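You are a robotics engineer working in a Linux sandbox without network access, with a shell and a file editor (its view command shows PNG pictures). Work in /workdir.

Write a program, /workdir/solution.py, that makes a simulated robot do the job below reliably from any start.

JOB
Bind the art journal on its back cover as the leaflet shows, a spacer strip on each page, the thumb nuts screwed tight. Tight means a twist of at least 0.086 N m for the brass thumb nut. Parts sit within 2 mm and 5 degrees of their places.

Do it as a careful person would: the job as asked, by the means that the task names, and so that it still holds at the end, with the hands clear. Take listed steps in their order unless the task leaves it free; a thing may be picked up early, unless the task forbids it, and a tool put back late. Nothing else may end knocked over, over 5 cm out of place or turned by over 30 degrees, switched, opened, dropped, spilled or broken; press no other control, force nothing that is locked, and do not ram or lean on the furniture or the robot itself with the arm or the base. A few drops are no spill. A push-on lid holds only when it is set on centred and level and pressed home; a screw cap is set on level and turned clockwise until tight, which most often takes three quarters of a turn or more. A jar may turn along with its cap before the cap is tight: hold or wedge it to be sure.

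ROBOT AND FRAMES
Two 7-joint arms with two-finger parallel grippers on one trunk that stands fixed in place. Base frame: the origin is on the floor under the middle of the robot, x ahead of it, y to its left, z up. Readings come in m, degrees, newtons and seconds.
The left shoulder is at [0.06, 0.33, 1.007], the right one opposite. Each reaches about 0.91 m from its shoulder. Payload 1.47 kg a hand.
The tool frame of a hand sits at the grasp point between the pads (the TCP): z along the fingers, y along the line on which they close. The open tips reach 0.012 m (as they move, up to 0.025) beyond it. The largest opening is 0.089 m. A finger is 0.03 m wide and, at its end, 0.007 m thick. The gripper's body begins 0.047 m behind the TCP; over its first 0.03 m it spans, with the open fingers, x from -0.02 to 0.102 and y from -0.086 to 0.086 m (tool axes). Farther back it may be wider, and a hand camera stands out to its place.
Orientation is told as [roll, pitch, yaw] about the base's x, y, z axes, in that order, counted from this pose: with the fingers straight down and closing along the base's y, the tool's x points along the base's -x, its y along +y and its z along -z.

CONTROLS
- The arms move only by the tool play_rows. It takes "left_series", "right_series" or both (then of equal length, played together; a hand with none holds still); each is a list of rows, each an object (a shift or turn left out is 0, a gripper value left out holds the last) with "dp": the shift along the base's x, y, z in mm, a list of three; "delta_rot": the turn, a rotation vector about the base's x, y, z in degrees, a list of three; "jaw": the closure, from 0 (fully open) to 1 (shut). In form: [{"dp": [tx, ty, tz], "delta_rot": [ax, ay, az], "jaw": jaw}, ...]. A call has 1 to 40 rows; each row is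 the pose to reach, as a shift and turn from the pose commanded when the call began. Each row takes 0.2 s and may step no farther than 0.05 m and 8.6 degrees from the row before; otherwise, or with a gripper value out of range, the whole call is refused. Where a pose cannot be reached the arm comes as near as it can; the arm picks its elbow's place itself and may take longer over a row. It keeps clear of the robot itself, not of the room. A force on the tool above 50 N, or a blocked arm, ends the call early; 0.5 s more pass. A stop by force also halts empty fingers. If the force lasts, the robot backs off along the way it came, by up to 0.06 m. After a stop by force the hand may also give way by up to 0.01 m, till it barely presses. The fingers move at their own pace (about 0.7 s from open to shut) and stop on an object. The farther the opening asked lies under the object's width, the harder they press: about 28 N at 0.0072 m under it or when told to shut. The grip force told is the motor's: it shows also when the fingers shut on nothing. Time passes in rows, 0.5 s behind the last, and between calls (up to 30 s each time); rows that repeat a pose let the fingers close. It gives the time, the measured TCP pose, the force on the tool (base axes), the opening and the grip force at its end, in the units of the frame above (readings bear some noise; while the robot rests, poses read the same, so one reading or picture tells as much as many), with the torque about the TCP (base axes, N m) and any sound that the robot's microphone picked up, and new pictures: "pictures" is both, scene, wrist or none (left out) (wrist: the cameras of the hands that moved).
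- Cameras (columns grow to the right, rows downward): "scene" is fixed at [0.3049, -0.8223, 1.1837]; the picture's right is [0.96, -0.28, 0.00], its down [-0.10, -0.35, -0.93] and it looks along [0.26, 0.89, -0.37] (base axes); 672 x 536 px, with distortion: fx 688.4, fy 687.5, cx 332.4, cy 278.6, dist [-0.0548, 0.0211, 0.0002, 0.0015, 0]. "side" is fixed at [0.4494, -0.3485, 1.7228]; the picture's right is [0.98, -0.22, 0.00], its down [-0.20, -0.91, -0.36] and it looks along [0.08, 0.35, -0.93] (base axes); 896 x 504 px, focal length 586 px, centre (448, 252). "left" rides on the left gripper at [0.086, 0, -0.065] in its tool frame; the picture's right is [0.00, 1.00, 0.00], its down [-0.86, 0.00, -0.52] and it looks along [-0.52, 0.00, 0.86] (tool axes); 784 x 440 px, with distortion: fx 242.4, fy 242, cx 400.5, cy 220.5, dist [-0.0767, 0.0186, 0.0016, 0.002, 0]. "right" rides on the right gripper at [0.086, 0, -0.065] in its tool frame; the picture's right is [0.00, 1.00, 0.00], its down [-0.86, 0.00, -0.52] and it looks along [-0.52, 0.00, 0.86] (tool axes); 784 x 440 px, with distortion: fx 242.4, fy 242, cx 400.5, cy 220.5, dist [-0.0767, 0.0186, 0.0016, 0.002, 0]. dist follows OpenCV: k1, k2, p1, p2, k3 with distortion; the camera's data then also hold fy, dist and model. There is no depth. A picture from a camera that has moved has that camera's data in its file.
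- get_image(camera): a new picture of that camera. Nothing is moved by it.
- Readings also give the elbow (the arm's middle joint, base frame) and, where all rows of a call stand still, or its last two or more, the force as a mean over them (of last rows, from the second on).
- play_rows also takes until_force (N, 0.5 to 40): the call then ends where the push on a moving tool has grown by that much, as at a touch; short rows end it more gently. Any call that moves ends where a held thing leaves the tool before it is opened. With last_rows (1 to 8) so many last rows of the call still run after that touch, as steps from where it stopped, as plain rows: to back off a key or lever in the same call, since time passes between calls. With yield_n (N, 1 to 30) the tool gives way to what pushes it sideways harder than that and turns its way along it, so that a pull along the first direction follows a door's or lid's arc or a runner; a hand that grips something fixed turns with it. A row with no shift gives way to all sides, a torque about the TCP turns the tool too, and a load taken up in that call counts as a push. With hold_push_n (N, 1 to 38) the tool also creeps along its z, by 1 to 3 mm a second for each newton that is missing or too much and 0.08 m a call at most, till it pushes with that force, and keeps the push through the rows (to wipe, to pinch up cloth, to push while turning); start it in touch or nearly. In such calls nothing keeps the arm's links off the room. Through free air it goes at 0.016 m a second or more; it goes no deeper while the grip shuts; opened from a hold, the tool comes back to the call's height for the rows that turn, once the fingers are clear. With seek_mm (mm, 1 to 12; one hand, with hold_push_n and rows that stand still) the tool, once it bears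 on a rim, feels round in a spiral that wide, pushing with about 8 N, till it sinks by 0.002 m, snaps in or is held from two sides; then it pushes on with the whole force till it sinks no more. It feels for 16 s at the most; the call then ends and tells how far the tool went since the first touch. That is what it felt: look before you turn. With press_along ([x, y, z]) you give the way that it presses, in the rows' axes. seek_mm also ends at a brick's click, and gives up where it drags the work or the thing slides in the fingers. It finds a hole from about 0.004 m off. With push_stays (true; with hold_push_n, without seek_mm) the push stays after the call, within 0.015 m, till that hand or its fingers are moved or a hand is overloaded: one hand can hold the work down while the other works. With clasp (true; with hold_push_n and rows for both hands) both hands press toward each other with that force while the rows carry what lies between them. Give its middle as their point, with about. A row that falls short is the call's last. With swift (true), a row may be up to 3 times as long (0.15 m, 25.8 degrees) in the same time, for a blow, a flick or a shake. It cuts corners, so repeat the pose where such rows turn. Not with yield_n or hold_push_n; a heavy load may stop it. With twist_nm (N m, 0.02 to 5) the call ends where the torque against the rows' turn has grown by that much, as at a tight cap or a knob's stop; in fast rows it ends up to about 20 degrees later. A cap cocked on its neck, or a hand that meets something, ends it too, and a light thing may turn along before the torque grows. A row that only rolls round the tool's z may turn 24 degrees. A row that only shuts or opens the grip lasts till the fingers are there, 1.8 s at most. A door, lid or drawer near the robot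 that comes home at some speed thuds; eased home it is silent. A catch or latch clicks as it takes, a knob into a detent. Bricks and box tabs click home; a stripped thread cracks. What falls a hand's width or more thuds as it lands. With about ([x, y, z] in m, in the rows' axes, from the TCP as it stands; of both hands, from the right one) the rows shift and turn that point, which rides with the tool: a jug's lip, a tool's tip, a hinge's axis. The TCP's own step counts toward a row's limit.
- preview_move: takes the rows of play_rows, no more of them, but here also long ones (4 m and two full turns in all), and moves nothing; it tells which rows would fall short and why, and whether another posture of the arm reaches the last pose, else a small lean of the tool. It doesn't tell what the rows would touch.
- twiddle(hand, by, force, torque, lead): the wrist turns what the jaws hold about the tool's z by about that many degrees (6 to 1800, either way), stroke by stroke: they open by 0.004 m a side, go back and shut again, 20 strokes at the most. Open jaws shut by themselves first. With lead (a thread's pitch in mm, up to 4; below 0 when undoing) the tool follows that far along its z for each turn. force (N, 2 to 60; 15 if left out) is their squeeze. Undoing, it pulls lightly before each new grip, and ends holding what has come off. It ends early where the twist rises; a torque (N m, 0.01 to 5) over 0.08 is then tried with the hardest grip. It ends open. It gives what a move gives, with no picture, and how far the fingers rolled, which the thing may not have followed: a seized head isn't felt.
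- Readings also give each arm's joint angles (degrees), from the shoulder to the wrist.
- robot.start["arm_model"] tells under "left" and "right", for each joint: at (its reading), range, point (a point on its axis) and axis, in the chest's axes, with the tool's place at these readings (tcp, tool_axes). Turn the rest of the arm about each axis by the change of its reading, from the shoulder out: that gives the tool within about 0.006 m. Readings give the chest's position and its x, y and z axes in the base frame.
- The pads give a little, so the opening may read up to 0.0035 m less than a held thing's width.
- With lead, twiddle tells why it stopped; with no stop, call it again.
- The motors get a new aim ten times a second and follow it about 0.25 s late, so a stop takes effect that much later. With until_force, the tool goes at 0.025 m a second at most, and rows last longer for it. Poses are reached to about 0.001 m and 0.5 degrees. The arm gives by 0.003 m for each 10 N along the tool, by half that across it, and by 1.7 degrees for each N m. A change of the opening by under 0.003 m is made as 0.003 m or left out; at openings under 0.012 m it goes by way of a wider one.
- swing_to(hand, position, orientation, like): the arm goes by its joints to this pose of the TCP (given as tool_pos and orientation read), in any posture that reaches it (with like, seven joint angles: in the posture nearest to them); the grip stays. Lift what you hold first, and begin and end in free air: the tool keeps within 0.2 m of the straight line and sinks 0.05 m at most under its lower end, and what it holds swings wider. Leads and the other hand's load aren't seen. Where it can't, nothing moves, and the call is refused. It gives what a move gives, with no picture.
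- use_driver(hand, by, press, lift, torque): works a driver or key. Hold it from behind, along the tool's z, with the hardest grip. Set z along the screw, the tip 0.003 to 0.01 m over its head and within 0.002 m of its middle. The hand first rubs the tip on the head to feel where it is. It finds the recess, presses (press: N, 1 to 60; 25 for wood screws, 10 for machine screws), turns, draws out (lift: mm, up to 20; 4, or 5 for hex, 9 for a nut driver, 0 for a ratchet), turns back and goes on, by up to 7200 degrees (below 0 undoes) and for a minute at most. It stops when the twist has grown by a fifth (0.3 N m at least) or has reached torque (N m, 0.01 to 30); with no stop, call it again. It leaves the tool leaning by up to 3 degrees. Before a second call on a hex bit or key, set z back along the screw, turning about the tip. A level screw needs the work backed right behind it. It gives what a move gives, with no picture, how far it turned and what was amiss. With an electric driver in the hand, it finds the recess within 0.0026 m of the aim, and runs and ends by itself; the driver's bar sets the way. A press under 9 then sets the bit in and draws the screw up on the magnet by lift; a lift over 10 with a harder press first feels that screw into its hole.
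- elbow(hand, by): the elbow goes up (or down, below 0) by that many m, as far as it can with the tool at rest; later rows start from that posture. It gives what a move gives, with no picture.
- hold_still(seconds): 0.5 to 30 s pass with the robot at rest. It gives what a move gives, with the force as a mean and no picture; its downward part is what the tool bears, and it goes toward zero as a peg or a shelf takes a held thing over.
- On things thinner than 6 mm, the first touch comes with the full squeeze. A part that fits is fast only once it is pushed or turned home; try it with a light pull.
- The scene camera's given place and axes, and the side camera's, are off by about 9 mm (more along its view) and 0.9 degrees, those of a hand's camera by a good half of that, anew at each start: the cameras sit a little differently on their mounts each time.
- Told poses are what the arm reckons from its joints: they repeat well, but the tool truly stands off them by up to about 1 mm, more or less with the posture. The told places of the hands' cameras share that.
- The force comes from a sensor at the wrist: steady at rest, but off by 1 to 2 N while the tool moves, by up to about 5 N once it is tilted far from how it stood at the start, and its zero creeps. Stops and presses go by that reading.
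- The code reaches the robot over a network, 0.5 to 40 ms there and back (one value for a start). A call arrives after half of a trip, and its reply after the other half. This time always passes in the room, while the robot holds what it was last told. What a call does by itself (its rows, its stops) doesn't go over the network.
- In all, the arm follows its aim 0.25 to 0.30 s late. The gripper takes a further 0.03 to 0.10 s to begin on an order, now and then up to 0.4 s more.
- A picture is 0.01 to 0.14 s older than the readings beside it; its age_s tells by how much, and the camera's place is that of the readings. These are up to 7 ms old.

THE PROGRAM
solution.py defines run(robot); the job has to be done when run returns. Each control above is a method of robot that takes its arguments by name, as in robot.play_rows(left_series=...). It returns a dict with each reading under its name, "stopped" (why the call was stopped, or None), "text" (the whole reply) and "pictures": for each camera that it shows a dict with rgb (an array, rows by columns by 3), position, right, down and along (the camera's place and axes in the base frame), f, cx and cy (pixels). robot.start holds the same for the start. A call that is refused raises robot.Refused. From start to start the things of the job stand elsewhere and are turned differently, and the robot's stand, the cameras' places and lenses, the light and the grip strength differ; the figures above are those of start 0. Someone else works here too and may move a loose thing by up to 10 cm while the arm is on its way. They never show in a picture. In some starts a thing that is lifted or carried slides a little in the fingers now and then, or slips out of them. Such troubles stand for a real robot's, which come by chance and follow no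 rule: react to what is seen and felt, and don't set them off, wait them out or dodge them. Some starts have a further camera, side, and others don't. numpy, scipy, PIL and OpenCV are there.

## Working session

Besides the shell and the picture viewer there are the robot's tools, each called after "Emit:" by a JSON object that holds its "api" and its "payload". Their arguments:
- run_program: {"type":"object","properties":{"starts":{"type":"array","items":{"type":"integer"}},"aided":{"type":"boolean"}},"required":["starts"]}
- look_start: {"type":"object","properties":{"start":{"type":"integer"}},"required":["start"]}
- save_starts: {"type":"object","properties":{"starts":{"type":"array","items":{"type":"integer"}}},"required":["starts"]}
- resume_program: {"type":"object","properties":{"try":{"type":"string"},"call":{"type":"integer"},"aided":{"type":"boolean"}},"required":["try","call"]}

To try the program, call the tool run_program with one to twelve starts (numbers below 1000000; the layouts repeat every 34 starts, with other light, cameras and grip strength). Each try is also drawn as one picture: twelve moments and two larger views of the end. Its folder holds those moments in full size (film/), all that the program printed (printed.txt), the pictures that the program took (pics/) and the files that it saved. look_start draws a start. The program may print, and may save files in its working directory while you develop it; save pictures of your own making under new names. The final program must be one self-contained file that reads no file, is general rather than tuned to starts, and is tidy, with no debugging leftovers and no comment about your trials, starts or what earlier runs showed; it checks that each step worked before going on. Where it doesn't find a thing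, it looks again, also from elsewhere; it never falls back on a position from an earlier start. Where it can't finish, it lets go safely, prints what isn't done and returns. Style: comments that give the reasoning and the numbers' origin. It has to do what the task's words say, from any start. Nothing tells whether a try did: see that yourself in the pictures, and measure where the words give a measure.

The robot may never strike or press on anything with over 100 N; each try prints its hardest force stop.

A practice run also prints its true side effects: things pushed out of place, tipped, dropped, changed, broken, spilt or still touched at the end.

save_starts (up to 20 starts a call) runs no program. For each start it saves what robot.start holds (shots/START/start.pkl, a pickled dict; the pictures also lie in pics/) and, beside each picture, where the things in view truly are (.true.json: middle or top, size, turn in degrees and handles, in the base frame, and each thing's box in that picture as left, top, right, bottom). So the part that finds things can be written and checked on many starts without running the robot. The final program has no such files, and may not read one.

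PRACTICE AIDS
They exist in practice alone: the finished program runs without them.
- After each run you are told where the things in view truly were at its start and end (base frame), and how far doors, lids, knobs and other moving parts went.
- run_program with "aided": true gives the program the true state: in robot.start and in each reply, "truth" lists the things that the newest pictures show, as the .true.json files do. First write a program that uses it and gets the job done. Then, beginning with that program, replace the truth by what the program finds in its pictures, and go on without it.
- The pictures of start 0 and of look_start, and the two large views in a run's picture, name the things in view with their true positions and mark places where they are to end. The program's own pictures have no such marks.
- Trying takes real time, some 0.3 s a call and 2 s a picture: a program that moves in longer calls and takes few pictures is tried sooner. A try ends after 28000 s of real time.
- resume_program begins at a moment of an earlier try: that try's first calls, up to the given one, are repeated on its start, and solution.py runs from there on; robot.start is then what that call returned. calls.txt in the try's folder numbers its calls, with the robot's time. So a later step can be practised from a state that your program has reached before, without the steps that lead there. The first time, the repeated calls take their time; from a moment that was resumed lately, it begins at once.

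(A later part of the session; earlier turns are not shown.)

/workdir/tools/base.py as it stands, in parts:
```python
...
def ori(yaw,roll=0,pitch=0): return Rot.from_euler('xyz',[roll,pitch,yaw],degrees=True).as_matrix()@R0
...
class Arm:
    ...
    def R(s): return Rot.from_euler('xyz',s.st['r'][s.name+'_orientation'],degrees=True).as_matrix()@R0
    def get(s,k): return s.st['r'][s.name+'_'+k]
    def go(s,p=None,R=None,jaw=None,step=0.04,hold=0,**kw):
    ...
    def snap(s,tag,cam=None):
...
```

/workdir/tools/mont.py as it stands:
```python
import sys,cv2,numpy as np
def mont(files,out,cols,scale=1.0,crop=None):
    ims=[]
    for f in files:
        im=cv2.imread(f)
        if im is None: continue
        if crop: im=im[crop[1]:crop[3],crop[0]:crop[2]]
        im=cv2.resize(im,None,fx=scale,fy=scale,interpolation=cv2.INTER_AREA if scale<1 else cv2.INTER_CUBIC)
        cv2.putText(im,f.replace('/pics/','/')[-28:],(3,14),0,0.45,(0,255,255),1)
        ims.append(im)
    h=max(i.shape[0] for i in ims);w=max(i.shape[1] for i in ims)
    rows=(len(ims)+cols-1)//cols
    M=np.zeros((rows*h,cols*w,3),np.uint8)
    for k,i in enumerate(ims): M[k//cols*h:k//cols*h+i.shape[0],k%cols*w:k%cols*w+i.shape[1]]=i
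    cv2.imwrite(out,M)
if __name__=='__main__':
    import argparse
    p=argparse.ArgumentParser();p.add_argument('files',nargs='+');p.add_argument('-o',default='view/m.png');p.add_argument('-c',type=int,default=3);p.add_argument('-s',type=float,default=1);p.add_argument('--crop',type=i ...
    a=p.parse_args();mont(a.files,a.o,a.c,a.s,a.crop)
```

View /workdir/view/m.png

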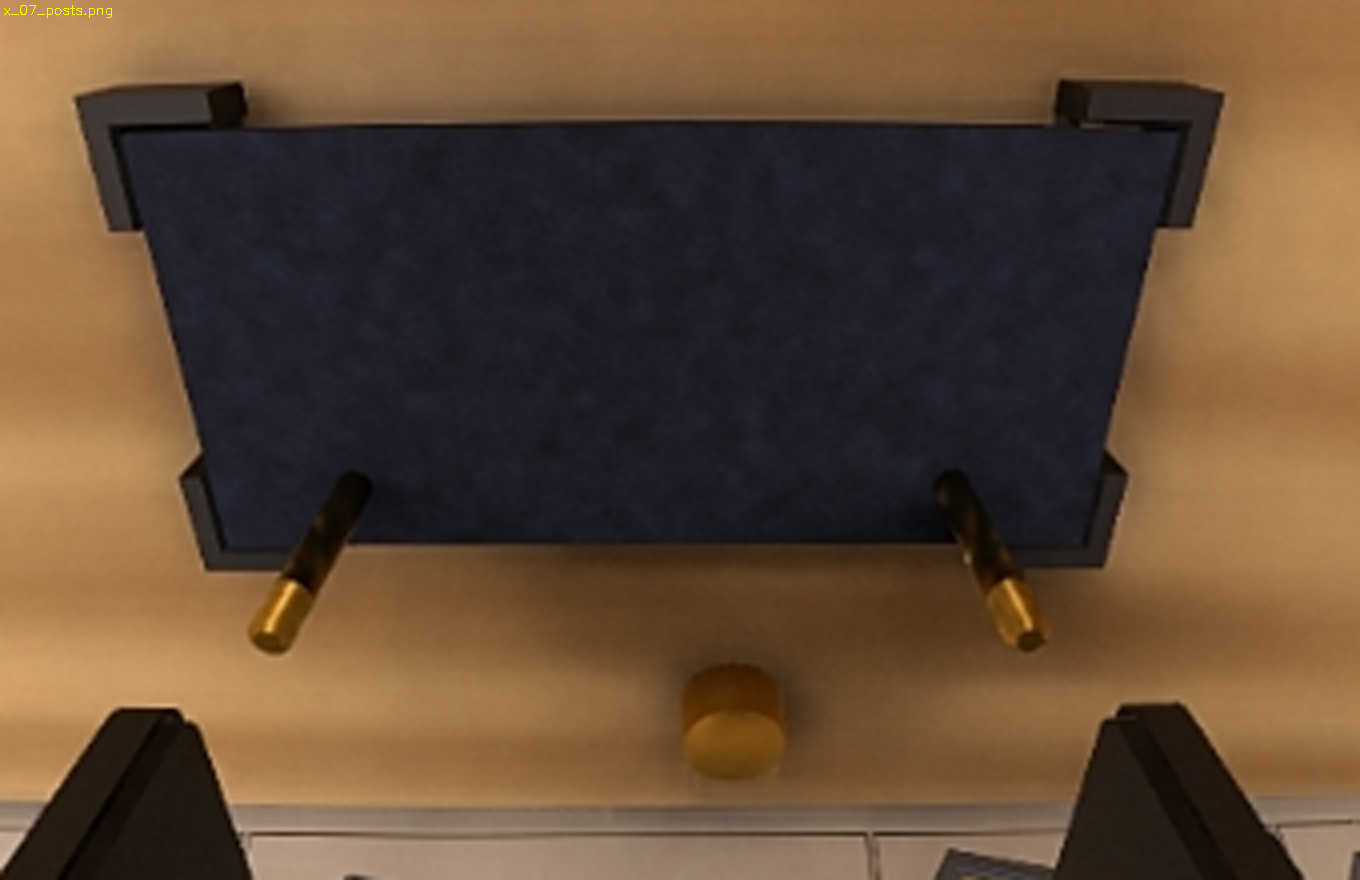

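View /workdir/runs/003_start0/film.png

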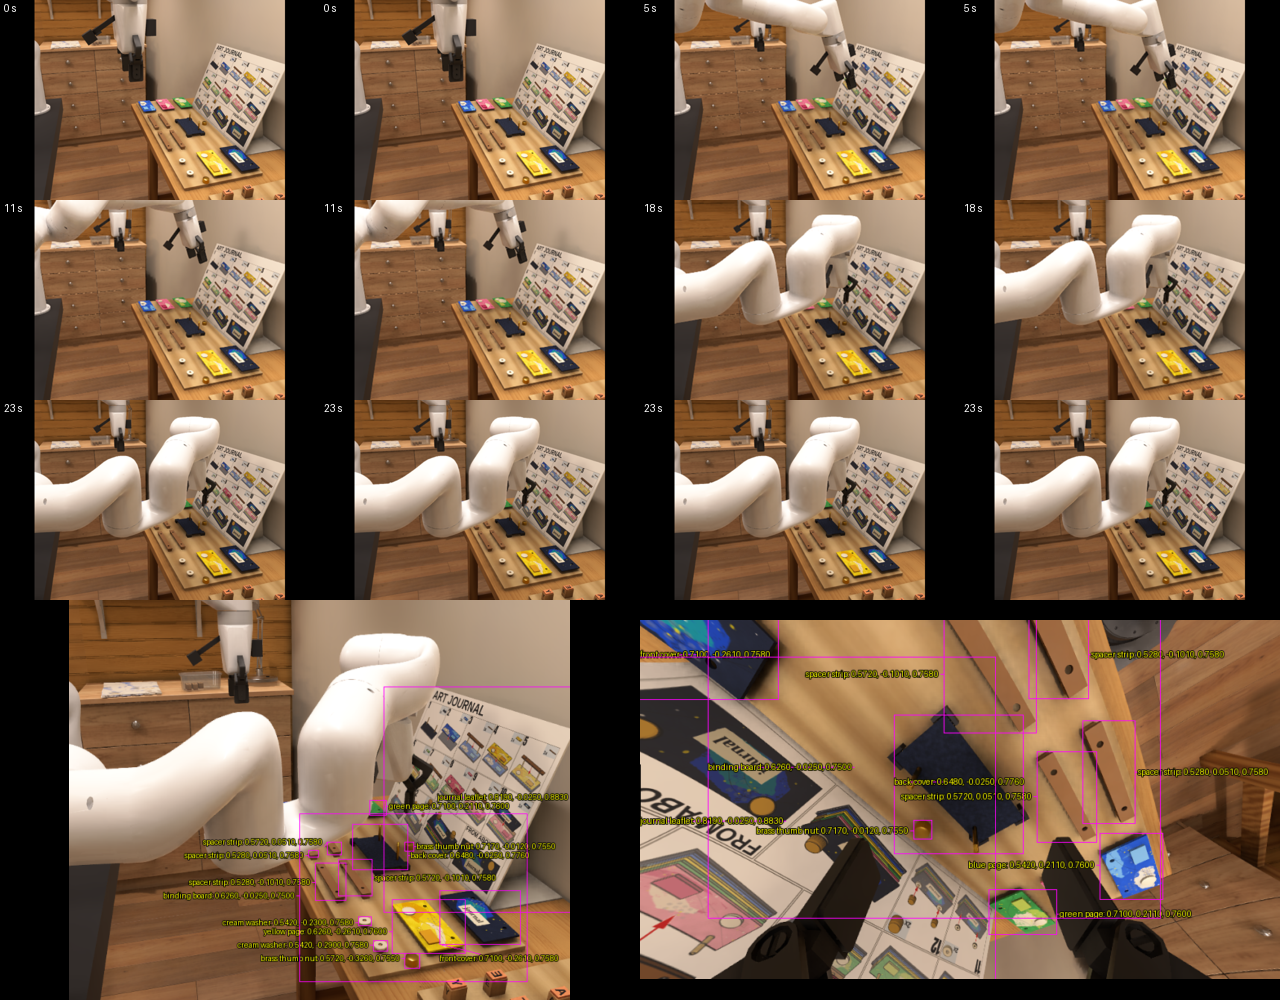

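```bash
cd /workdir; cat > tools/lay.py <<'E'
import json,glob,pickle,sys,numpy as np
def layout(i):
    th={}
    for f in glob.glob(f'shots/{i}/pics/*.true.json'):
        for t in json.load(open(f))['things']:
            th[(t['name'],tuple(t['centre']))]=t
    g=[t for t in th.values() if t['name']=='pink page'][0]
    B=np.array(g['centre'][:2])+[0.022,-0.236]
    nuts=[t for t in th.values() if 'nut' in t['name']]
    return B,nuts,g
if __name__=='__main__':
  for i in range(34):
    B,nuts,g=layout(i)
    s=pickle.load(open(f'shots/{i}/start.pkl','rb'))
    d=lambda p,sy:np.hypot(p[0]-0.06,p[1]-sy)
    print(i,B.round(3),g['yaw'],g['foot_top_z'][0],'L/R to back %.3f %.3f'%(d(B,.33),d(B,-.33)),'posts',[round(min(d(B+[.02,y],.33),d(B+[.02,y],-.33)),3).item() for y in(.045,-.045)],'nuts',[(((np.array(n['centre'][:2])-B)*1000).round().astype(int).tolist(),n['foot_top_z'][0],round(min(d(n['centre'],.33),d(n['centre'],-.33)),2).item()) for n in nuts],round(s['pictures']['left']['f']),s['pictures']['left']['rgb'].shape[:2],round(s['left_joint angles'][6]),round(s['right_joint angles'][6]))
E
python3 tools/lay.py
```

```text
0 [ 0.648 -0.025] -90.0 0.757 L/R to back 0.687 0.662 posts [0.682, 0.661] nuts [([69, 13], 0.749, 0.73), ([-76, -301], 0.749, 0.51)] 242 (440, 784) -152 -138
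1 [0.648 0.025] -90.0 0.757 L/R to back 0.662 0.687 posts [0.661, 0.682] nuts [([54, 51], 0.749, 0.69), ([60, -53], 0.749, 0.71)] 242 (440, 784) -154 -139
2 [0.648 0.025] -90.0 0.757 L/R to back 0.662 0.687 posts [0.661, 0.682] nuts [([38, 114], 0.749, 0.65), ([151, -277], 0.74, 0.74)] 242 (440, 784) -156 -139
3 [0.648 0.025] -90.0 0.757 L/R to back 0.662 0.687 posts [0.661, 0.682] nuts [([59, 30], 0.749, 0.7), ([50, -114], 0.749, 0.68)] 242 (440, 784) -145 -141
4 [0.648 0.025] -90.0 0.757 L/R to back 0.662 0.687 posts [0.661, 0.682] nuts [([54, -30], 0.749, 0.72), ([50, 95], 0.749, 0.67)] 242 (440, 784) -152 -140
5 [ 0.698 -0.125] -90.0 0.757 L/R to back 0.784 0.670 posts [0.704, 0.677] nuts [([-151, -29], 0.74, 0.52), ([71, -22], 0.749, 0.73)] 242 (440, 784) -152 158
6 [ 0.648 -0.075] -90.0 0.757 L/R to back 0.714 0.641 posts [0.678, 0.643] nuts [([58, -68], 0.749, 0.67), ([50, -115], 0.749, 0.65)] 242 (440, 784) -151 -139
7 [ 0.648 -0.125] -90.0 0.757 L/R to back 0.743 0.623 posts [0.657, 0.629] nuts [([35, 131], 0.749, 0.7), ([-6, -88], 0.749, 0.59)] 242 (440, 784) -149 -139
8 [0.698 0.025] -90.0 0.757 L/R to back 0.707 0.730 posts [0.708, 0.727] nuts [([-153, -116], 0.74, 0.54), ([-108, -306], 0.749, 0.53)] 242 (440, 784) -156 -141
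9 [ 0.698 -0.075] -90.0 0.757 L/R to back 0.756 0.687 posts [0.723, 0.691] nuts [([67, -72], 0.749, 0.73), ([-24, 110], 0.749, 0.68)] 242 (440, 784) -154 -140
10 [ 0.698 -0.025] -90.0 0.757 L/R to back 0.730 0.707 posts [0.727, 0.708] nuts [([10, 91], 0.749, 0.7), ([-8, 123], 0.749, 0.67)] 242 (440, 784) -140 -138
11 [0.748 0.025] -90.0 0.757 L/R to back 0.753 0.774 posts [0.754, 0.773] nuts [([-121, -172], 0.749, 0.6), ([-44, 121], 0.749, 0.67)] 242 (440, 784) -156 -150
12 [ 0.698 -0.025] -90.0 0.757 L/R to back 0.730 0.707 posts [0.727, 0.708] nuts [([-34, 102], 0.749, 0.65), ([34, 107], 0.749, 0.72)] 242 (440, 784) -154 -150
13 [ 0.648 -0.025] -90.0 0.757 L/R to back 0.687 0.662 posts [0.682, 0.661] nuts [([-43, 88], 0.749, 0.61), ([28, -104], 0.749, 0.65)] 242 (440, 784) -154 -140
14 [0.648 0.075] -90.0 0.757 L/R to back 0.641 0.714 posts [0.643, 0.678] nuts [([56, 40], 0.749, 0.68), ([26, 106], 0.749, 0.63)] 242 (440, 784) -144 -146
15 [0.648 0.025] -90.0 0.757 L/R to back 0.662 0.687 posts [0.661, 0.682] nuts [([72, 22], 0.749, 0.72), ([60, -136], 0.749, 0.68)] 242 (440, 784) -149 -140
16 [0.698 0.025] -90.0 0.757 L/R to back 0.707 0.730 posts [0.708, 0.727] nuts [([36, -94], 0.749, 0.72), ([-113, -335], 0.74, 0.53)] 242 (440, 784) -155 -140
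17 [ 0.698 -0.075] -90.0 0.757 L/R to back 0.756 0.687 posts [0.723, 0.691] nuts [([-26, -88], 0.749, 0.63), ([140, -275], 0.74, 0.78)] 242 (440, 784) -142 -135
18 [ 0.698 -0.075] -90.0 0.757 L/R to back 0.756 0.687 posts [0.723, 0.691] nuts [([-28, 88], 0.749, 0.69), ([-123, -333], 0.74, 0.52)] 242 (440, 784) -150 -139
19 [ 0.698 -0.075] -90.0 0.757 L/R to back 0.756 0.687 posts [0.723, 0.691] nuts [([58, 70], 0.749, 0.77), ([66, 17], 0.749, 0.75)] 242 (440, 784) -152 -140
20 [0.698 0.025] -90.0 0.757 L/R to back 0.707 0.730 posts [0.708, 0.727] nuts [([62, -23], 0.749, 0.77), ([32, 102], 0.749, 0.7)] 242 (440, 784) -149 -141
21 [ 0.648 -0.025] -90.0 0.757 L/R to back 0.687 0.662 posts [0.682, 0.661] nuts [([20, 94], 0.749, 0.66), ([73, 41], 0.749, 0.73)] 242 (440, 784) -155 -139
22 [0.648 0.075] -90.0 0.757 L/R to back 0.641 0.714 posts [0.643, 0.678] nuts [([-37, 109], 0.749, 0.57), ([75, -85], 0.749, 0.74)] 242 (440, 784) -154 -153
23 [ 0.748 -0.125] -90.0 0.757 L/R to back 0.825 0.718 posts [0.751, 0.726] nuts [([-4, -124], 0.749, 0.69), ([-42, 142], 0.749, 0.72)] 242 (440, 784) -139 -139
24 [0.698 0.075] -90.0 0.757 L/R to back 0.687 0.756 posts [0.691, 0.723] nuts [([6, 149], 0.749, 0.65), ([-123, -158], 0.749, 0.57)] 242 (440, 784) -157 -142
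25 [0.698 0.025] -90.0 0.757 L/R to back 0.707 0.730 posts [0.708, 0.727] nuts [([53, -2], 0.749, 0.76), ([-98, -307], 0.749, 0.54)] 242 (440, 784) -139 -142
26 [ 0.648 -0.075] -90.0 0.757 L/R to back 0.714 0.641 posts [0.678, 0.643] nuts [([63, -106], 0.749, 0.67), ([-125, -340], 0.74, 0.47)] 242 (440, 784) -147 -139
27 [0.648 0.075] -90.0 0.757 L/R to back 0.641 0.714 posts [0.643, 0.678] nuts [([59, -143], 0.749, 0.7), ([54, -34], 0.749, 0.7)] 242 (440, 784) -152 -149
28 [0.648 0.025] -90.0 0.757 L/R to back 0.662 0.687 posts [0.661, 0.682] nuts [([72, 11], 0.749, 0.72), ([148, -286], 0.74, 0.74)] 242 (440, 784) -152 -139
29 [ 0.698 -0.025] -90.0 0.757 L/R to back 0.730 0.707 posts [0.727, 0.708] nuts [([131, 284], 0.74, 0.77), ([64, 6], 0.749, 0.77)] 242 (440, 784) -152 -139
30 [ 0.648 -0.075] -90.0 0.757 L/R to back 0.714 0.641 posts [0.678, 0.643] nuts [([-41, -96], 0.749, 0.57), ([-34, 106], 0.749, 0.63)] 242 (440, 784) -152 -139
31 [ 0.648 -0.125] -90.0 0.757 L/R to back 0.743 0.623 posts [0.657, 0.629] nuts [([180, 268], 0.74, 0.79), ([32, -125], 0.749, 0.63)] 242 (440, 784) -142 -138
32 [0.648 0.025] -90.0 0.757 L/R to back 0.662 0.687 posts [0.661, 0.682] nuts [([69, 75], 0.749, 0.7), ([45, -130], 0.749, 0.67)] 242 (440, 784) -136 -151
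33 [ 0.698 -0.025] -90.0 0.757 L/R to back 0.730 0.707 posts [0.727, 0.708] nuts [([22, -151], 0.749, 0.68), ([-152, -158], 0.74, 0.51)] 242 (440, 784) -145 -140
```

```bash
cd /workdir
cat tools/base.py > solution.py; cat >> solution.py <<'E'
def run(robot):
    st={'r':robot.start}
    L=Arm(robot,'left',st);R=Arm(robot,'right',st)
    def hs(a,t=1):
        st['r']=robot.hold_still(seconds=t); print('  hold',a.get('tool_pos'),a.get('orientation'),a.get('wrist_force'),a.get('wrist_torque'),a.get('gripper_width'))
    L.go([0.45,0.35,1.0])
    R.go([0.60,-0.15,0.88],ori(0));hs(R);hs(R);R.snap('c0')
    R.go([0.60,-0.15,0.88],ori(0));hs(R)
    R.go([0.60,-0.15,0.88],ori(0));hs(R)
    R.go([0.60,-0.15,0.88],ori(-45),hold=3);R.snap('c1')
    R.go([0.60,-0.15,0.88],ori(-90),hold=3);R.snap('c2')
    R.go([0.60,-0.15,0.88],ori(-135),hold=3);R.snap('c3')
    R.go([0.60,-0.15,0.88],ori(-180),hold=3);R.snap('c4')
    R.go([0.60,-0.15,0.84],ori(-90),hold=3);R.snap('c5')
    R.go([0.60,-0.15,0.84],ori(-90,0,-20),hold=3);R.snap('c6')
    R.go([0.626,-0.24,0.81],ori(-90),hold=3);R.snap('yellow')
    R.go([0.70,-0.26,0.81],ori(-90),hold=3);R.snap('front')
    R.go([0.542,-0.25,0.80],ori(-90),hold=3);R.snap('washer')
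    R.go([0.55,-0.10,0.80],ori(-90),hold=3);R.snap('spacer')
    R.go([0.55,-0.05,0.84],ori(-90),hold=3)
    R.go([0.648,-0.025,0.83],ori(-90),hold=3);R.snap('posts')
    R.go([0.60,-0.14,0.83],ori(-90),hold=3)
    # finger tips
    for jaw in (0,0.2,0.38,0.6,0.8,1.0):
        R.go([0.645,-0.145,0.785],ori(-90),jaw=jaw,hold=5)
        if jaw in(0.38,0.8,1.0): R.snap('jaw');
        if jaw==0.38: R.snap('s','scene')
        r=R.go([0.645,-0.145,0.755],step=0.002,until_force=3)
        hs(R)
    R.go([0.645,-0.145,0.785],ori(-90))
    for roll in (10,20,30):
        R.go([0.645,-0.145,0.785],Rot.from_euler('x',roll,degrees=True).as_matrix()@ori(-90),hold=3)
        r=R.go([0.645,-0.145,0.755],step=0.002,until_force=3)
        hs(R)
        R.go([0.645,-0.145,0.785])
    for pitch in (10,20):
        R.go([0.645,-0.145,0.785],Rot.from_euler('y',-pitch,degrees=True).as_matrix()@ori(-90),hold=3)
        r=R.go([0.645,-0.145,0.755],step=0.002,until_force=3)
        hs(R)
        R.go([0.645,-0.145,0.785])
    print(r['text'])
    R.go([0.60,-0.14,0.85],ori(-90),jaw=0)
E
```

```text
(no output)
```

Emit:
{"api": "run_program", "payload": {"starts": [0], "aided": true}}

```text
start 0: the program ran to its end; ended at 106 s after 77 calls; force stops 0; side effects: none; picture: runs/004_start0/film.png
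truly, at the start (base frame, m): blue page middle [0.542, 0.211, 0.76], turned -90.0 degrees; spacer strip middle [0.528, 0.051, 0.758], turned -90.0 degrees; yellow page middle [0.626, -0.261, 0.76], turned -90.0 degrees; spacer strip middle [0.528, -0.101, 0.758], turned -90.0 degrees; green page middle [0.71, 0.211, 0.76], turned -90.0 degrees; spacer strip middle [0.572, 0.051, 0.758], turned -90.0 degrees; pink page middle [0.626, 0.211, 0.76], turned -90.0 degrees; spacer strip middle [0.572, -0.101, 0.758], turned -90.0 degrees; front cover middle [0.71, -0.261, 0.758], turned -90.0 degrees; cream washer middle [0.542, -0.23, 0.758], turned -90.0 degrees; cream washer middle [0.542, -0.29, 0.758], turned -90.0 degrees; brass thumb nut middle [0.717, -0.012, 0.755], turned -136.0 degrees; brass thumb nut middle [0.572, -0.326, 0.755], turned 106.0 degrees; binding board middle [0.626, -0.025, 0.75], turned -90.0 degrees; back cover middle [0.648, -0.025, 0.776], turned -90.0 degrees; letter y block middle [0.591, -0.403, 0.762], turned -90.0 degrees
truly, at the end (base frame, m): blue page middle [0.542, 0.211, 0.76], turned -90.0 degrees; spacer strip middle [0.528, 0.051, 0.758], turned -90.0 degrees; yellow page middle [0.626, -0.261, 0.76], turned -90.0 degrees; spacer strip middle [0.528, -0.101, 0.758], turned -90.0 degrees; green page middle [0.71, 0.211, 0.76], turned -90.0 degrees; spacer strip middle [0.572, 0.051, 0.758], turned -90.0 degrees; pink page middle [0.626, 0.211, 0.76], turned -90.0 degrees; spacer strip middle [0.572, -0.101, 0.758], turned -90.0 degrees; front cover middle [0.71, -0.261, 0.758], turned -90.0 degrees; cream washer middle [0.542, -0.23, 0.758], turned -90.0 degrees; cream washer middle [0.542, -0.29, 0.758], turned -90.0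 degrees; brass thumb nut middle [0.717, -0.012, 0.755], turned -136.0 degrees; brass thumb nut middle [0.572, -0.326, 0.755], turned 106.0 degrees; back cover middle [0.648, -0.025, 0.776], turned -90.0 degrees; binding board middle [0.626, -0.025, 0.75], turned -90.0 degrees; journal leaflet middle [0.819, -0.025, 0.883], turned -90.0 degrees
6.2, -47.2, 49.9, -57.3] None
right t 94.1 [0.645, -0.1442, 0.7847] [9.8, 0.3, -89.8] F [-0.4, -0.1, 0.0] w 0.0 22.8 q [151.7, -55.1, -121.1, 98.2, -63.3, 53.7, -35.3] None
right t 96.2 [0.645, -0.1449, 0.7738] [9.8, 0.3, -89.8] F [-0.2, 0.1, 0.2] w 0.0 22.7 q [152.0, -56.1, -121.9, 98.1, -64.3, 52.9, -34.7] stopped in row 8 (right hand): the force on the tool changed by as much as was asked; the commanded pose now lies on the row's line, as far along as the tool got
  hold [0.6449, -0.1449, 0.7738] [9.8, 0.3, -89.8] [-0.2, -0.4, 0.1] [0.05, -0.03, 0.01] 0.0
right t 98.4 [0.6448, -0.1448, 0.7848] [9.8, 0.3, -89.8] F [0.0, -0.2, -0.2] w 0.0 22.7 q [151.4, -55.2, -120.8, 98.3, -63.5, 53.8, -35.2] None
right t 100.0 [0.6453, -0.1451, 0.785] [20.0, -0.1, -90.3] F [-0.1, -0.2, -0.2] w 0.0 22.9 q [150.3, -50.6, -123.8, 106.1, -75.6, 43.5, -23.0] None
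right t 102.2 [0.645, -0.145, 0.7734] [20.0, 0.0, -90.3] F [-0.4, -0.4, 0.2] w 0.0 23.0 q [151.0, -51.8, -124.9, 105.8, -77.1, 43.0, -22.0] stopped in row 8 (right hand): the force on the tool changed by as much as was asked; the commanded pose now lies on the row's line, as far along as the tool got
  hold [0.6451, -0.1449, 0.7734] [20.0, 0.0, -90.3] [-0.2, 0.0, -0.1] [0.0, -0.03, 0.0] 0.0
right t 104.4 [0.645, -0.1452, 0.7844] [20.0, -0.1, -90.4] F [-0.5, -0.1, -0.2] w 0.0 22.5 q [150.1, -50.8, -123.6, 106.2, -75.9, 43.8, -22.8] None
time: 102.2
left_tool_pos: [0.4499, 0.3499, 0.9996]
left_orientation: [0.0, 0.0, 0.0]
left_wrist_force: [0.0, -0.1, 0.1]
left_wrist_torque: [0.01, 0.0, 0.0]
left_gripper_width: 0.089
left_gripper_force: 0.0
left_joint angles: [28.7, -18.8, -28.2, 128.2, -9.4, 68.8, -174.7]
left_elbow: [0.027, 0.3759, 1.2991]
right_tool_pos: [0.645, -0.145, 0.7734]
right_orientation: [20.0, 0.0, -90.3]
right_wrist_force: [-0.4, -0.4, 0.2]
right_wrist_torque: [0.04, -0.04, 0.01]
right_gripper_width: 0.0
right_gripper_force: 23.0
right_joint angles: [151.0, -51.8, -124.9, 105.8, -77.1, 43.0, -22.0]
right_elbow: [0.298, -0.4131, 1.1651]
right joints allow a turn about the tool's z of: [210.0, -150.0]
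chest position: [-0.0, 0.0001, 1.0072]
chest axes: [[1.0, 0.0, 0.0], [0.0, 1.0, 0.0], [0.0, 0.0, 1.0]]
stopped in row 8 (right hand): the force on the tool changed by as much as was asked; the commanded pose now lies on the row's line, as far along as the tool got
right t 105.6 [0.5999, -0.1407, 0.8507] [0.3, 0.4, -89.8] F [-0.3, -0.3, -0.8] w 0.089 0.1 q [147.2, -50.3, -111.7, 98.4, -50.4, 67.5, -40.5] None
```

```bash
cd /workdir; d=$(ls -d runs/* | tail -1); echo $d; grep -v "^left_\|^right_" $d/printed.txt | sed 's/ q \[.*\]//' | cut -c1-170; cd $d; python3 ../../tools/mont.py x_*yellow* x_*washer* x_*spacer* x_*posts* x_*front* x_13* -c 2 -s 1.2 -o ../../view/m.png; ls x_*
```

```text
runs/004_start0
left t 1.8 [0.45, 0.3501, 0.9996] [-0.1, 0.0, 0.0] F [-0.2, 0.2, -0.3] w 0.089 0.1 None
right t 3.9 [0.6004, -0.15, 0.8799] [-0.1, 0.1, 0.0] F [-0.2, -0.4, 0.1] w 0.089 0.0 None
  hold [0.6, -0.1505, 0.8796] [0.0, -0.1, -0.1] [-0.1, -0.2, -0.1] [0.04, -0.02, -0.01] 0.089
  hold [0.6001, -0.1505, 0.8796] [0.0, -0.1, -0.1] [-0.1, -0.2, 0.1] [0.04, -0.02, -0.01] 0.089
right t 7.7 [0.6001, -0.1495, 0.8806] [0.0, -0.1, -0.1] F [0.0, 0.1, 0.1] w 0.089 0.1 None
  hold [0.6002, -0.1496, 0.8805] [0.0, -0.1, -0.1] [-0.2, 0.0, 0.0] [0.0, -0.03, -0.01] 0.089
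right t 10.3 [0.5997, -0.1498, 0.8795] [0.1, 0.3, 0.3] F [0.0, 0.6, -0.1] w 0.089 0.1 None
  hold [0.5998, -0.1495, 0.8794] [0.0, 0.2, 0.3] [-0.1, -0.4, 0.1] [0.06, -0.02, 0.0] 0.089
right t 14.2 [0.5999, -0.1505, 0.8806] [0.1, 0.3, -44.9] F [-0.3, 0.1, 0.2] w 0.089 0.0 None
right t 16.6 [0.6002, -0.1503, 0.8799] [-0.1, -0.1, -90.0] F [-0.3, 0.1, 0.0] w 0.089 0.0 None
right t 19.0 [0.5997, -0.1501, 0.8797] [-0.1, -0.2, -135.1] F [-0.3, 0.0, 0.0] w 0.089 0.0 None
right t 21.4 [0.6006, -0.1496, 0.8804] [0.0, 0.0, 180.0] F [-0.2, -0.1, -0.2] w 0.089 0.0 None
right t 25.0 [0.5992, -0.1503, 0.8398] [0.1, -0.1, -90.0] F [-0.3, 0.3, -0.3] w 0.089 0.1 None
right t 26.8 [0.6002, -0.1495, 0.8398] [0.0, -19.9, -90.0] F [0.0, 0.0, 0.0] w 0.089 0.0 None
right t 28.6 [0.6261, -0.2403, 0.8105] [0.0, 0.0, -89.9] F [-0.3, -0.3, -0.6] w 0.089 0.0 None
right t 30.2 [0.6999, -0.2602, 0.8094] [0.0, -0.1, -89.9] F [-0.1, -0.3, 0.0] w 0.089 0.1 None
right t 32.2 [0.5419, -0.2493, 0.8001] [-0.1, -0.1, -90.4] F [0.0, -0.1, -0.4] w 0.089 0.1 None
right t 34.2 [0.5504, -0.1002, 0.7998] [0.2, 0.0, -89.9] F [-0.4, 0.1, -0.1] w 0.089 0.0 None
right t 35.8 [0.5499, -0.0504, 0.8401] [-0.3, 0.3, -89.9] F [-0.3, 0.1, 0.0] w 0.089 0.2 None
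right t 37.5 [0.6479, -0.0247, 0.8298] [0.1, 0.1, -89.9] F [-0.1, -0.1, 0.0] w 0.089 0.0 None
right t 39.5 [0.5994, -0.14, 0.8298] [-0.1, -0.2, -90.0] F [-0.3, 0.0, -0.1] w 0.089 0.1 None
right t 41.5 [0.6453, -0.1453, 0.7855] [0.2, 0.1, -90.1] F [-0.5, -0.1, 0.0] w 0.089 0.0 None
right t 45.0 [0.6457, -0.1449, 0.7614] [0.1, 0.1, -90.1] F [0.0, 0.1, 0.3] w 0.089 0.0 stopped in row 15 (right hand): the force on the tool changed by as much as was ask
  hold [0.6456, -0.1449, 0.7614] [0.2, 0.1, -90.1] [-0.1, 0.0, 0.1] [0.01, 0.02, 0.0] 0.089
right t 48.2 [0.6447, -0.1448, 0.7848] [-0.1, -0.1, -90.1] F [0.2, 0.1, -0.2] w 0.0707 0.0 None
right t 50.9 [0.645, -0.1449, 0.7678] [-0.1, -0.1, -90.1] F [-0.5, -0.7, 0.8] w 0.0707 0.0 stopped in row 11 (right hand): the force on the tool changed by as much as was
  hold [0.6451, -0.145, 0.7678] [-0.1, -0.1, -90.1] [-0.4, -0.5, 0.5] [0.06, -0.01, 0.0] 0.0707
right t 54.2 [0.6446, -0.1451, 0.7844] [-0.1, -0.1, -90.1] F [-0.3, 0.2, -0.3] w 0.0547 0.1 None
right t 56.7 [0.6449, -0.1445, 0.7711] [-0.1, -0.1, -90.1] F [-0.3, -0.5, 0.3] w 0.0547 0.1 stopped in row 9 (right hand): the force on the tool changed by as much as was
  hold [0.645, -0.1445, 0.7711] [-0.1, -0.1, -90.1] [-0.2, 0.0, 0.0] [0.0, 0.0, 0.0] 0.0547
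right t 59.9 [0.645, -0.1456, 0.785] [0.1, 0.3, -90.1] F [-0.1, -0.1, -0.2] w 0.0358 0.0 None
right t 62.1 [0.6452, -0.145, 0.7738] [0.1, 0.3, -90.1] F [-0.1, 0.4, 0.6] w 0.0358 0.1 stopped in row 8 (right hand): the force on the tool changed by as much as was ask
  hold [0.6452, -0.145, 0.7738] [0.1, 0.3, -90.1] [0.0, 0.2, 0.2] [0.0, 0.01, 0.0] 0.0358
right t 65.4 [0.6446, -0.1454, 0.7847] [0.0, -0.2, -89.6] F [-0.5, 0.1, -0.3] w 0.0179 0.0 None
right t 67.4 [0.645, -0.1447, 0.7744] [0.0, -0.1, -89.6] F [-0.3, -0.1, 0.4] w 0.0179 0.2 stopped in row 7 (right hand): the force on the tool changed by as much as was a
  hold [0.6449, -0.1447, 0.7744] [0.0, -0.1, -89.6] [-0.1, -0.2, 0.1] [0.04, -0.01, 0.01] 0.0179
right t 70.6 [0.6447, -0.1452, 0.7849] [0.0, -0.1, -90.1] F [-0.3, -0.4, -0.2] w 0.0 22.2 None
right t 72.9 [0.6451, -0.145, 0.7735] [0.0, -0.1, -90.1] F [-0.1, -0.1, 0.5] w 0.0 22.1 stopped in row 8 (right hand): the force on the tool changed by as much as was ask
  hold [0.6451, -0.1449, 0.7735] [0.0, -0.1, -90.1] [-0.3, -0.1, -0.3] [0.0, -0.02, 0.01] 0.0
right t 75.2 [0.645, -0.1452, 0.7851] [0.0, -0.2, -90.1] F [-0.1, 0.2, -0.2] w 0.0 22.5 None
right t 76.7 [0.6454, -0.1451, 0.7855] [0.2, 10.4, -90.0] F [-0.2, 0.0, -0.1] w 0.0 23.0 None
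right t 78.7 [0.6452, -0.1451, 0.7756] [0.2, 10.4, -90.0] F [-0.4, -0.3, 0.3] w 0.0 22.7 stopped in row 7 (right hand): the force on the tool changed by as much as was as
  hold [0.6452, -0.145, 0.7756] [0.2, 10.4, -90.0] [0.2, -0.4, -0.1] [0.04, 0.03, 0.01] 0.0
right t 81.0 [0.6448, -0.1453, 0.7845] [0.2, 10.4, -90.0] F [-0.2, -0.3, -0.6] w 0.0 22.4 None
right t 82.5 [0.6452, -0.1449, 0.7858] [-0.1, 19.9, -90.2] F [-0.1, -0.1, -0.3] w 0.0 22.4 None
right t 84.4 [0.645, -0.1446, 0.777] [-0.1, 19.8, -90.2] F [-0.7, -0.2, 0.2] w 0.0 22.9 stopped in row 7 (right hand): the force on the tool changed by as much as was ask
  hold [0.6451, -0.1446, 0.777] [-0.1, 19.9, -90.2] [-0.3, -0.3, 0.0] [0.03, -0.04, 0.01] 0.0
right t 86.6 [0.6445, -0.1456, 0.7847] [-0.1, 19.9, -90.2] F [-0.3, -0.3, 0.3] w 0.0 22.5 None
right t 88.2 [0.6456, -0.1447, 0.7855] [0.2, 29.7, -89.8] F [-0.2, -0.3, -0.1] w 0.0 22.3 None
right t 90.0 [0.6455, -0.1444, 0.7777] [0.1, 29.7, -89.8] F [-0.5, -0.6, 0.7] w 0.0 22.6 stopped in row 6 (right hand): the force on the tool changed by as much as was as
  hold [0.6456, -0.1443, 0.7777] [0.2, 29.7, -89.8] [-0.3, -0.6, 0.4] [0.03, -0.02, -0.01] 0.0
right t 92.2 [0.6445, -0.1459, 0.7848] [0.2, 29.7, -89.8] F [-0.5, 0.0, -0.2] w 0.0 22.6 None
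right t 94.1 [0.645, -0.1442, 0.7847] [9.8, 0.3, -89.8] F [-0.4, -0.1, 0.0] w 0.0 22.8 None
right t 96.2 [0.645, -0.1449, 0.7738] [9.8, 0.3, -89.8] F [-0.2, 0.1, 0.2] w 0.0 22.7 stopped in row 8 (right hand): the force on the tool changed by as much as was asked
  hold [0.6449, -0.1449, 0.7738] [9.8, 0.3, -89.8] [-0.2, -0.4, 0.1] [0.05, -0.03, 0.01] 0.0
right t 98.4 [0.6448, -0.1448, 0.7848] [9.8, 0.3, -89.8] F [0.0, -0.2, -0.2] w 0.0 22.7 None
right t 100.0 [0.6453, -0.1451, 0.785] [20.0, -0.1, -90.3] F [-0.1, -0.2, -0.2] w 0.0 22.9 None
right t 102.2 [0.645, -0.145, 0.7734] [20.0, 0.0, -90.3] F [-0.4, -0.4, 0.2] w 0.0 23.0 stopped in row 8 (right hand): the force on the tool changed by as much as was ask
  hold [0.6451, -0.1449, 0.7734] [20.0, 0.0, -90.3] [-0.2, 0.0, -0.1] [0.0, -0.03, 0.0] 0.0
right t 104.4 [0.645, -0.1452, 0.7844] [20.0, -0.1, -90.4] F [-0.5, -0.1, -0.2] w 0.0 22.5 None
time: 102.2
right joints allow a turn about the tool's z of: [210.0, -150.0]
chest position: [-0.0, 0.0001, 1.0072]
chest axes: [[1.0, 0.0, 0.0], [0.0, 1.0, 0.0], [0.0, 0.0, 1.0]]
stopped in row 8 (right hand): the force on the tool changed by as much as was asked; the commanded pose now lies on the row's line, as far along as the tool got
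right t 105.6 [0.5999, -0.1407, 0.8507] [0.3, 0.4, -89.8] F [-0.3, -0.3, -0.8] w 0.089 0.1 None
x_01_c0.png
x_02_c1.png
x_03_c2.png
x_04_c3.png
x_05_c4.png
x_06_c5.png
x_07_c6.png
x_08_yellow.png
x_09_front.png
x_10_washer.png
x_11_spacer.png
x_12_posts.png
x_13_jaw.png
x_14_s.png
x_15_jaw.png
x_16_jaw.png
```

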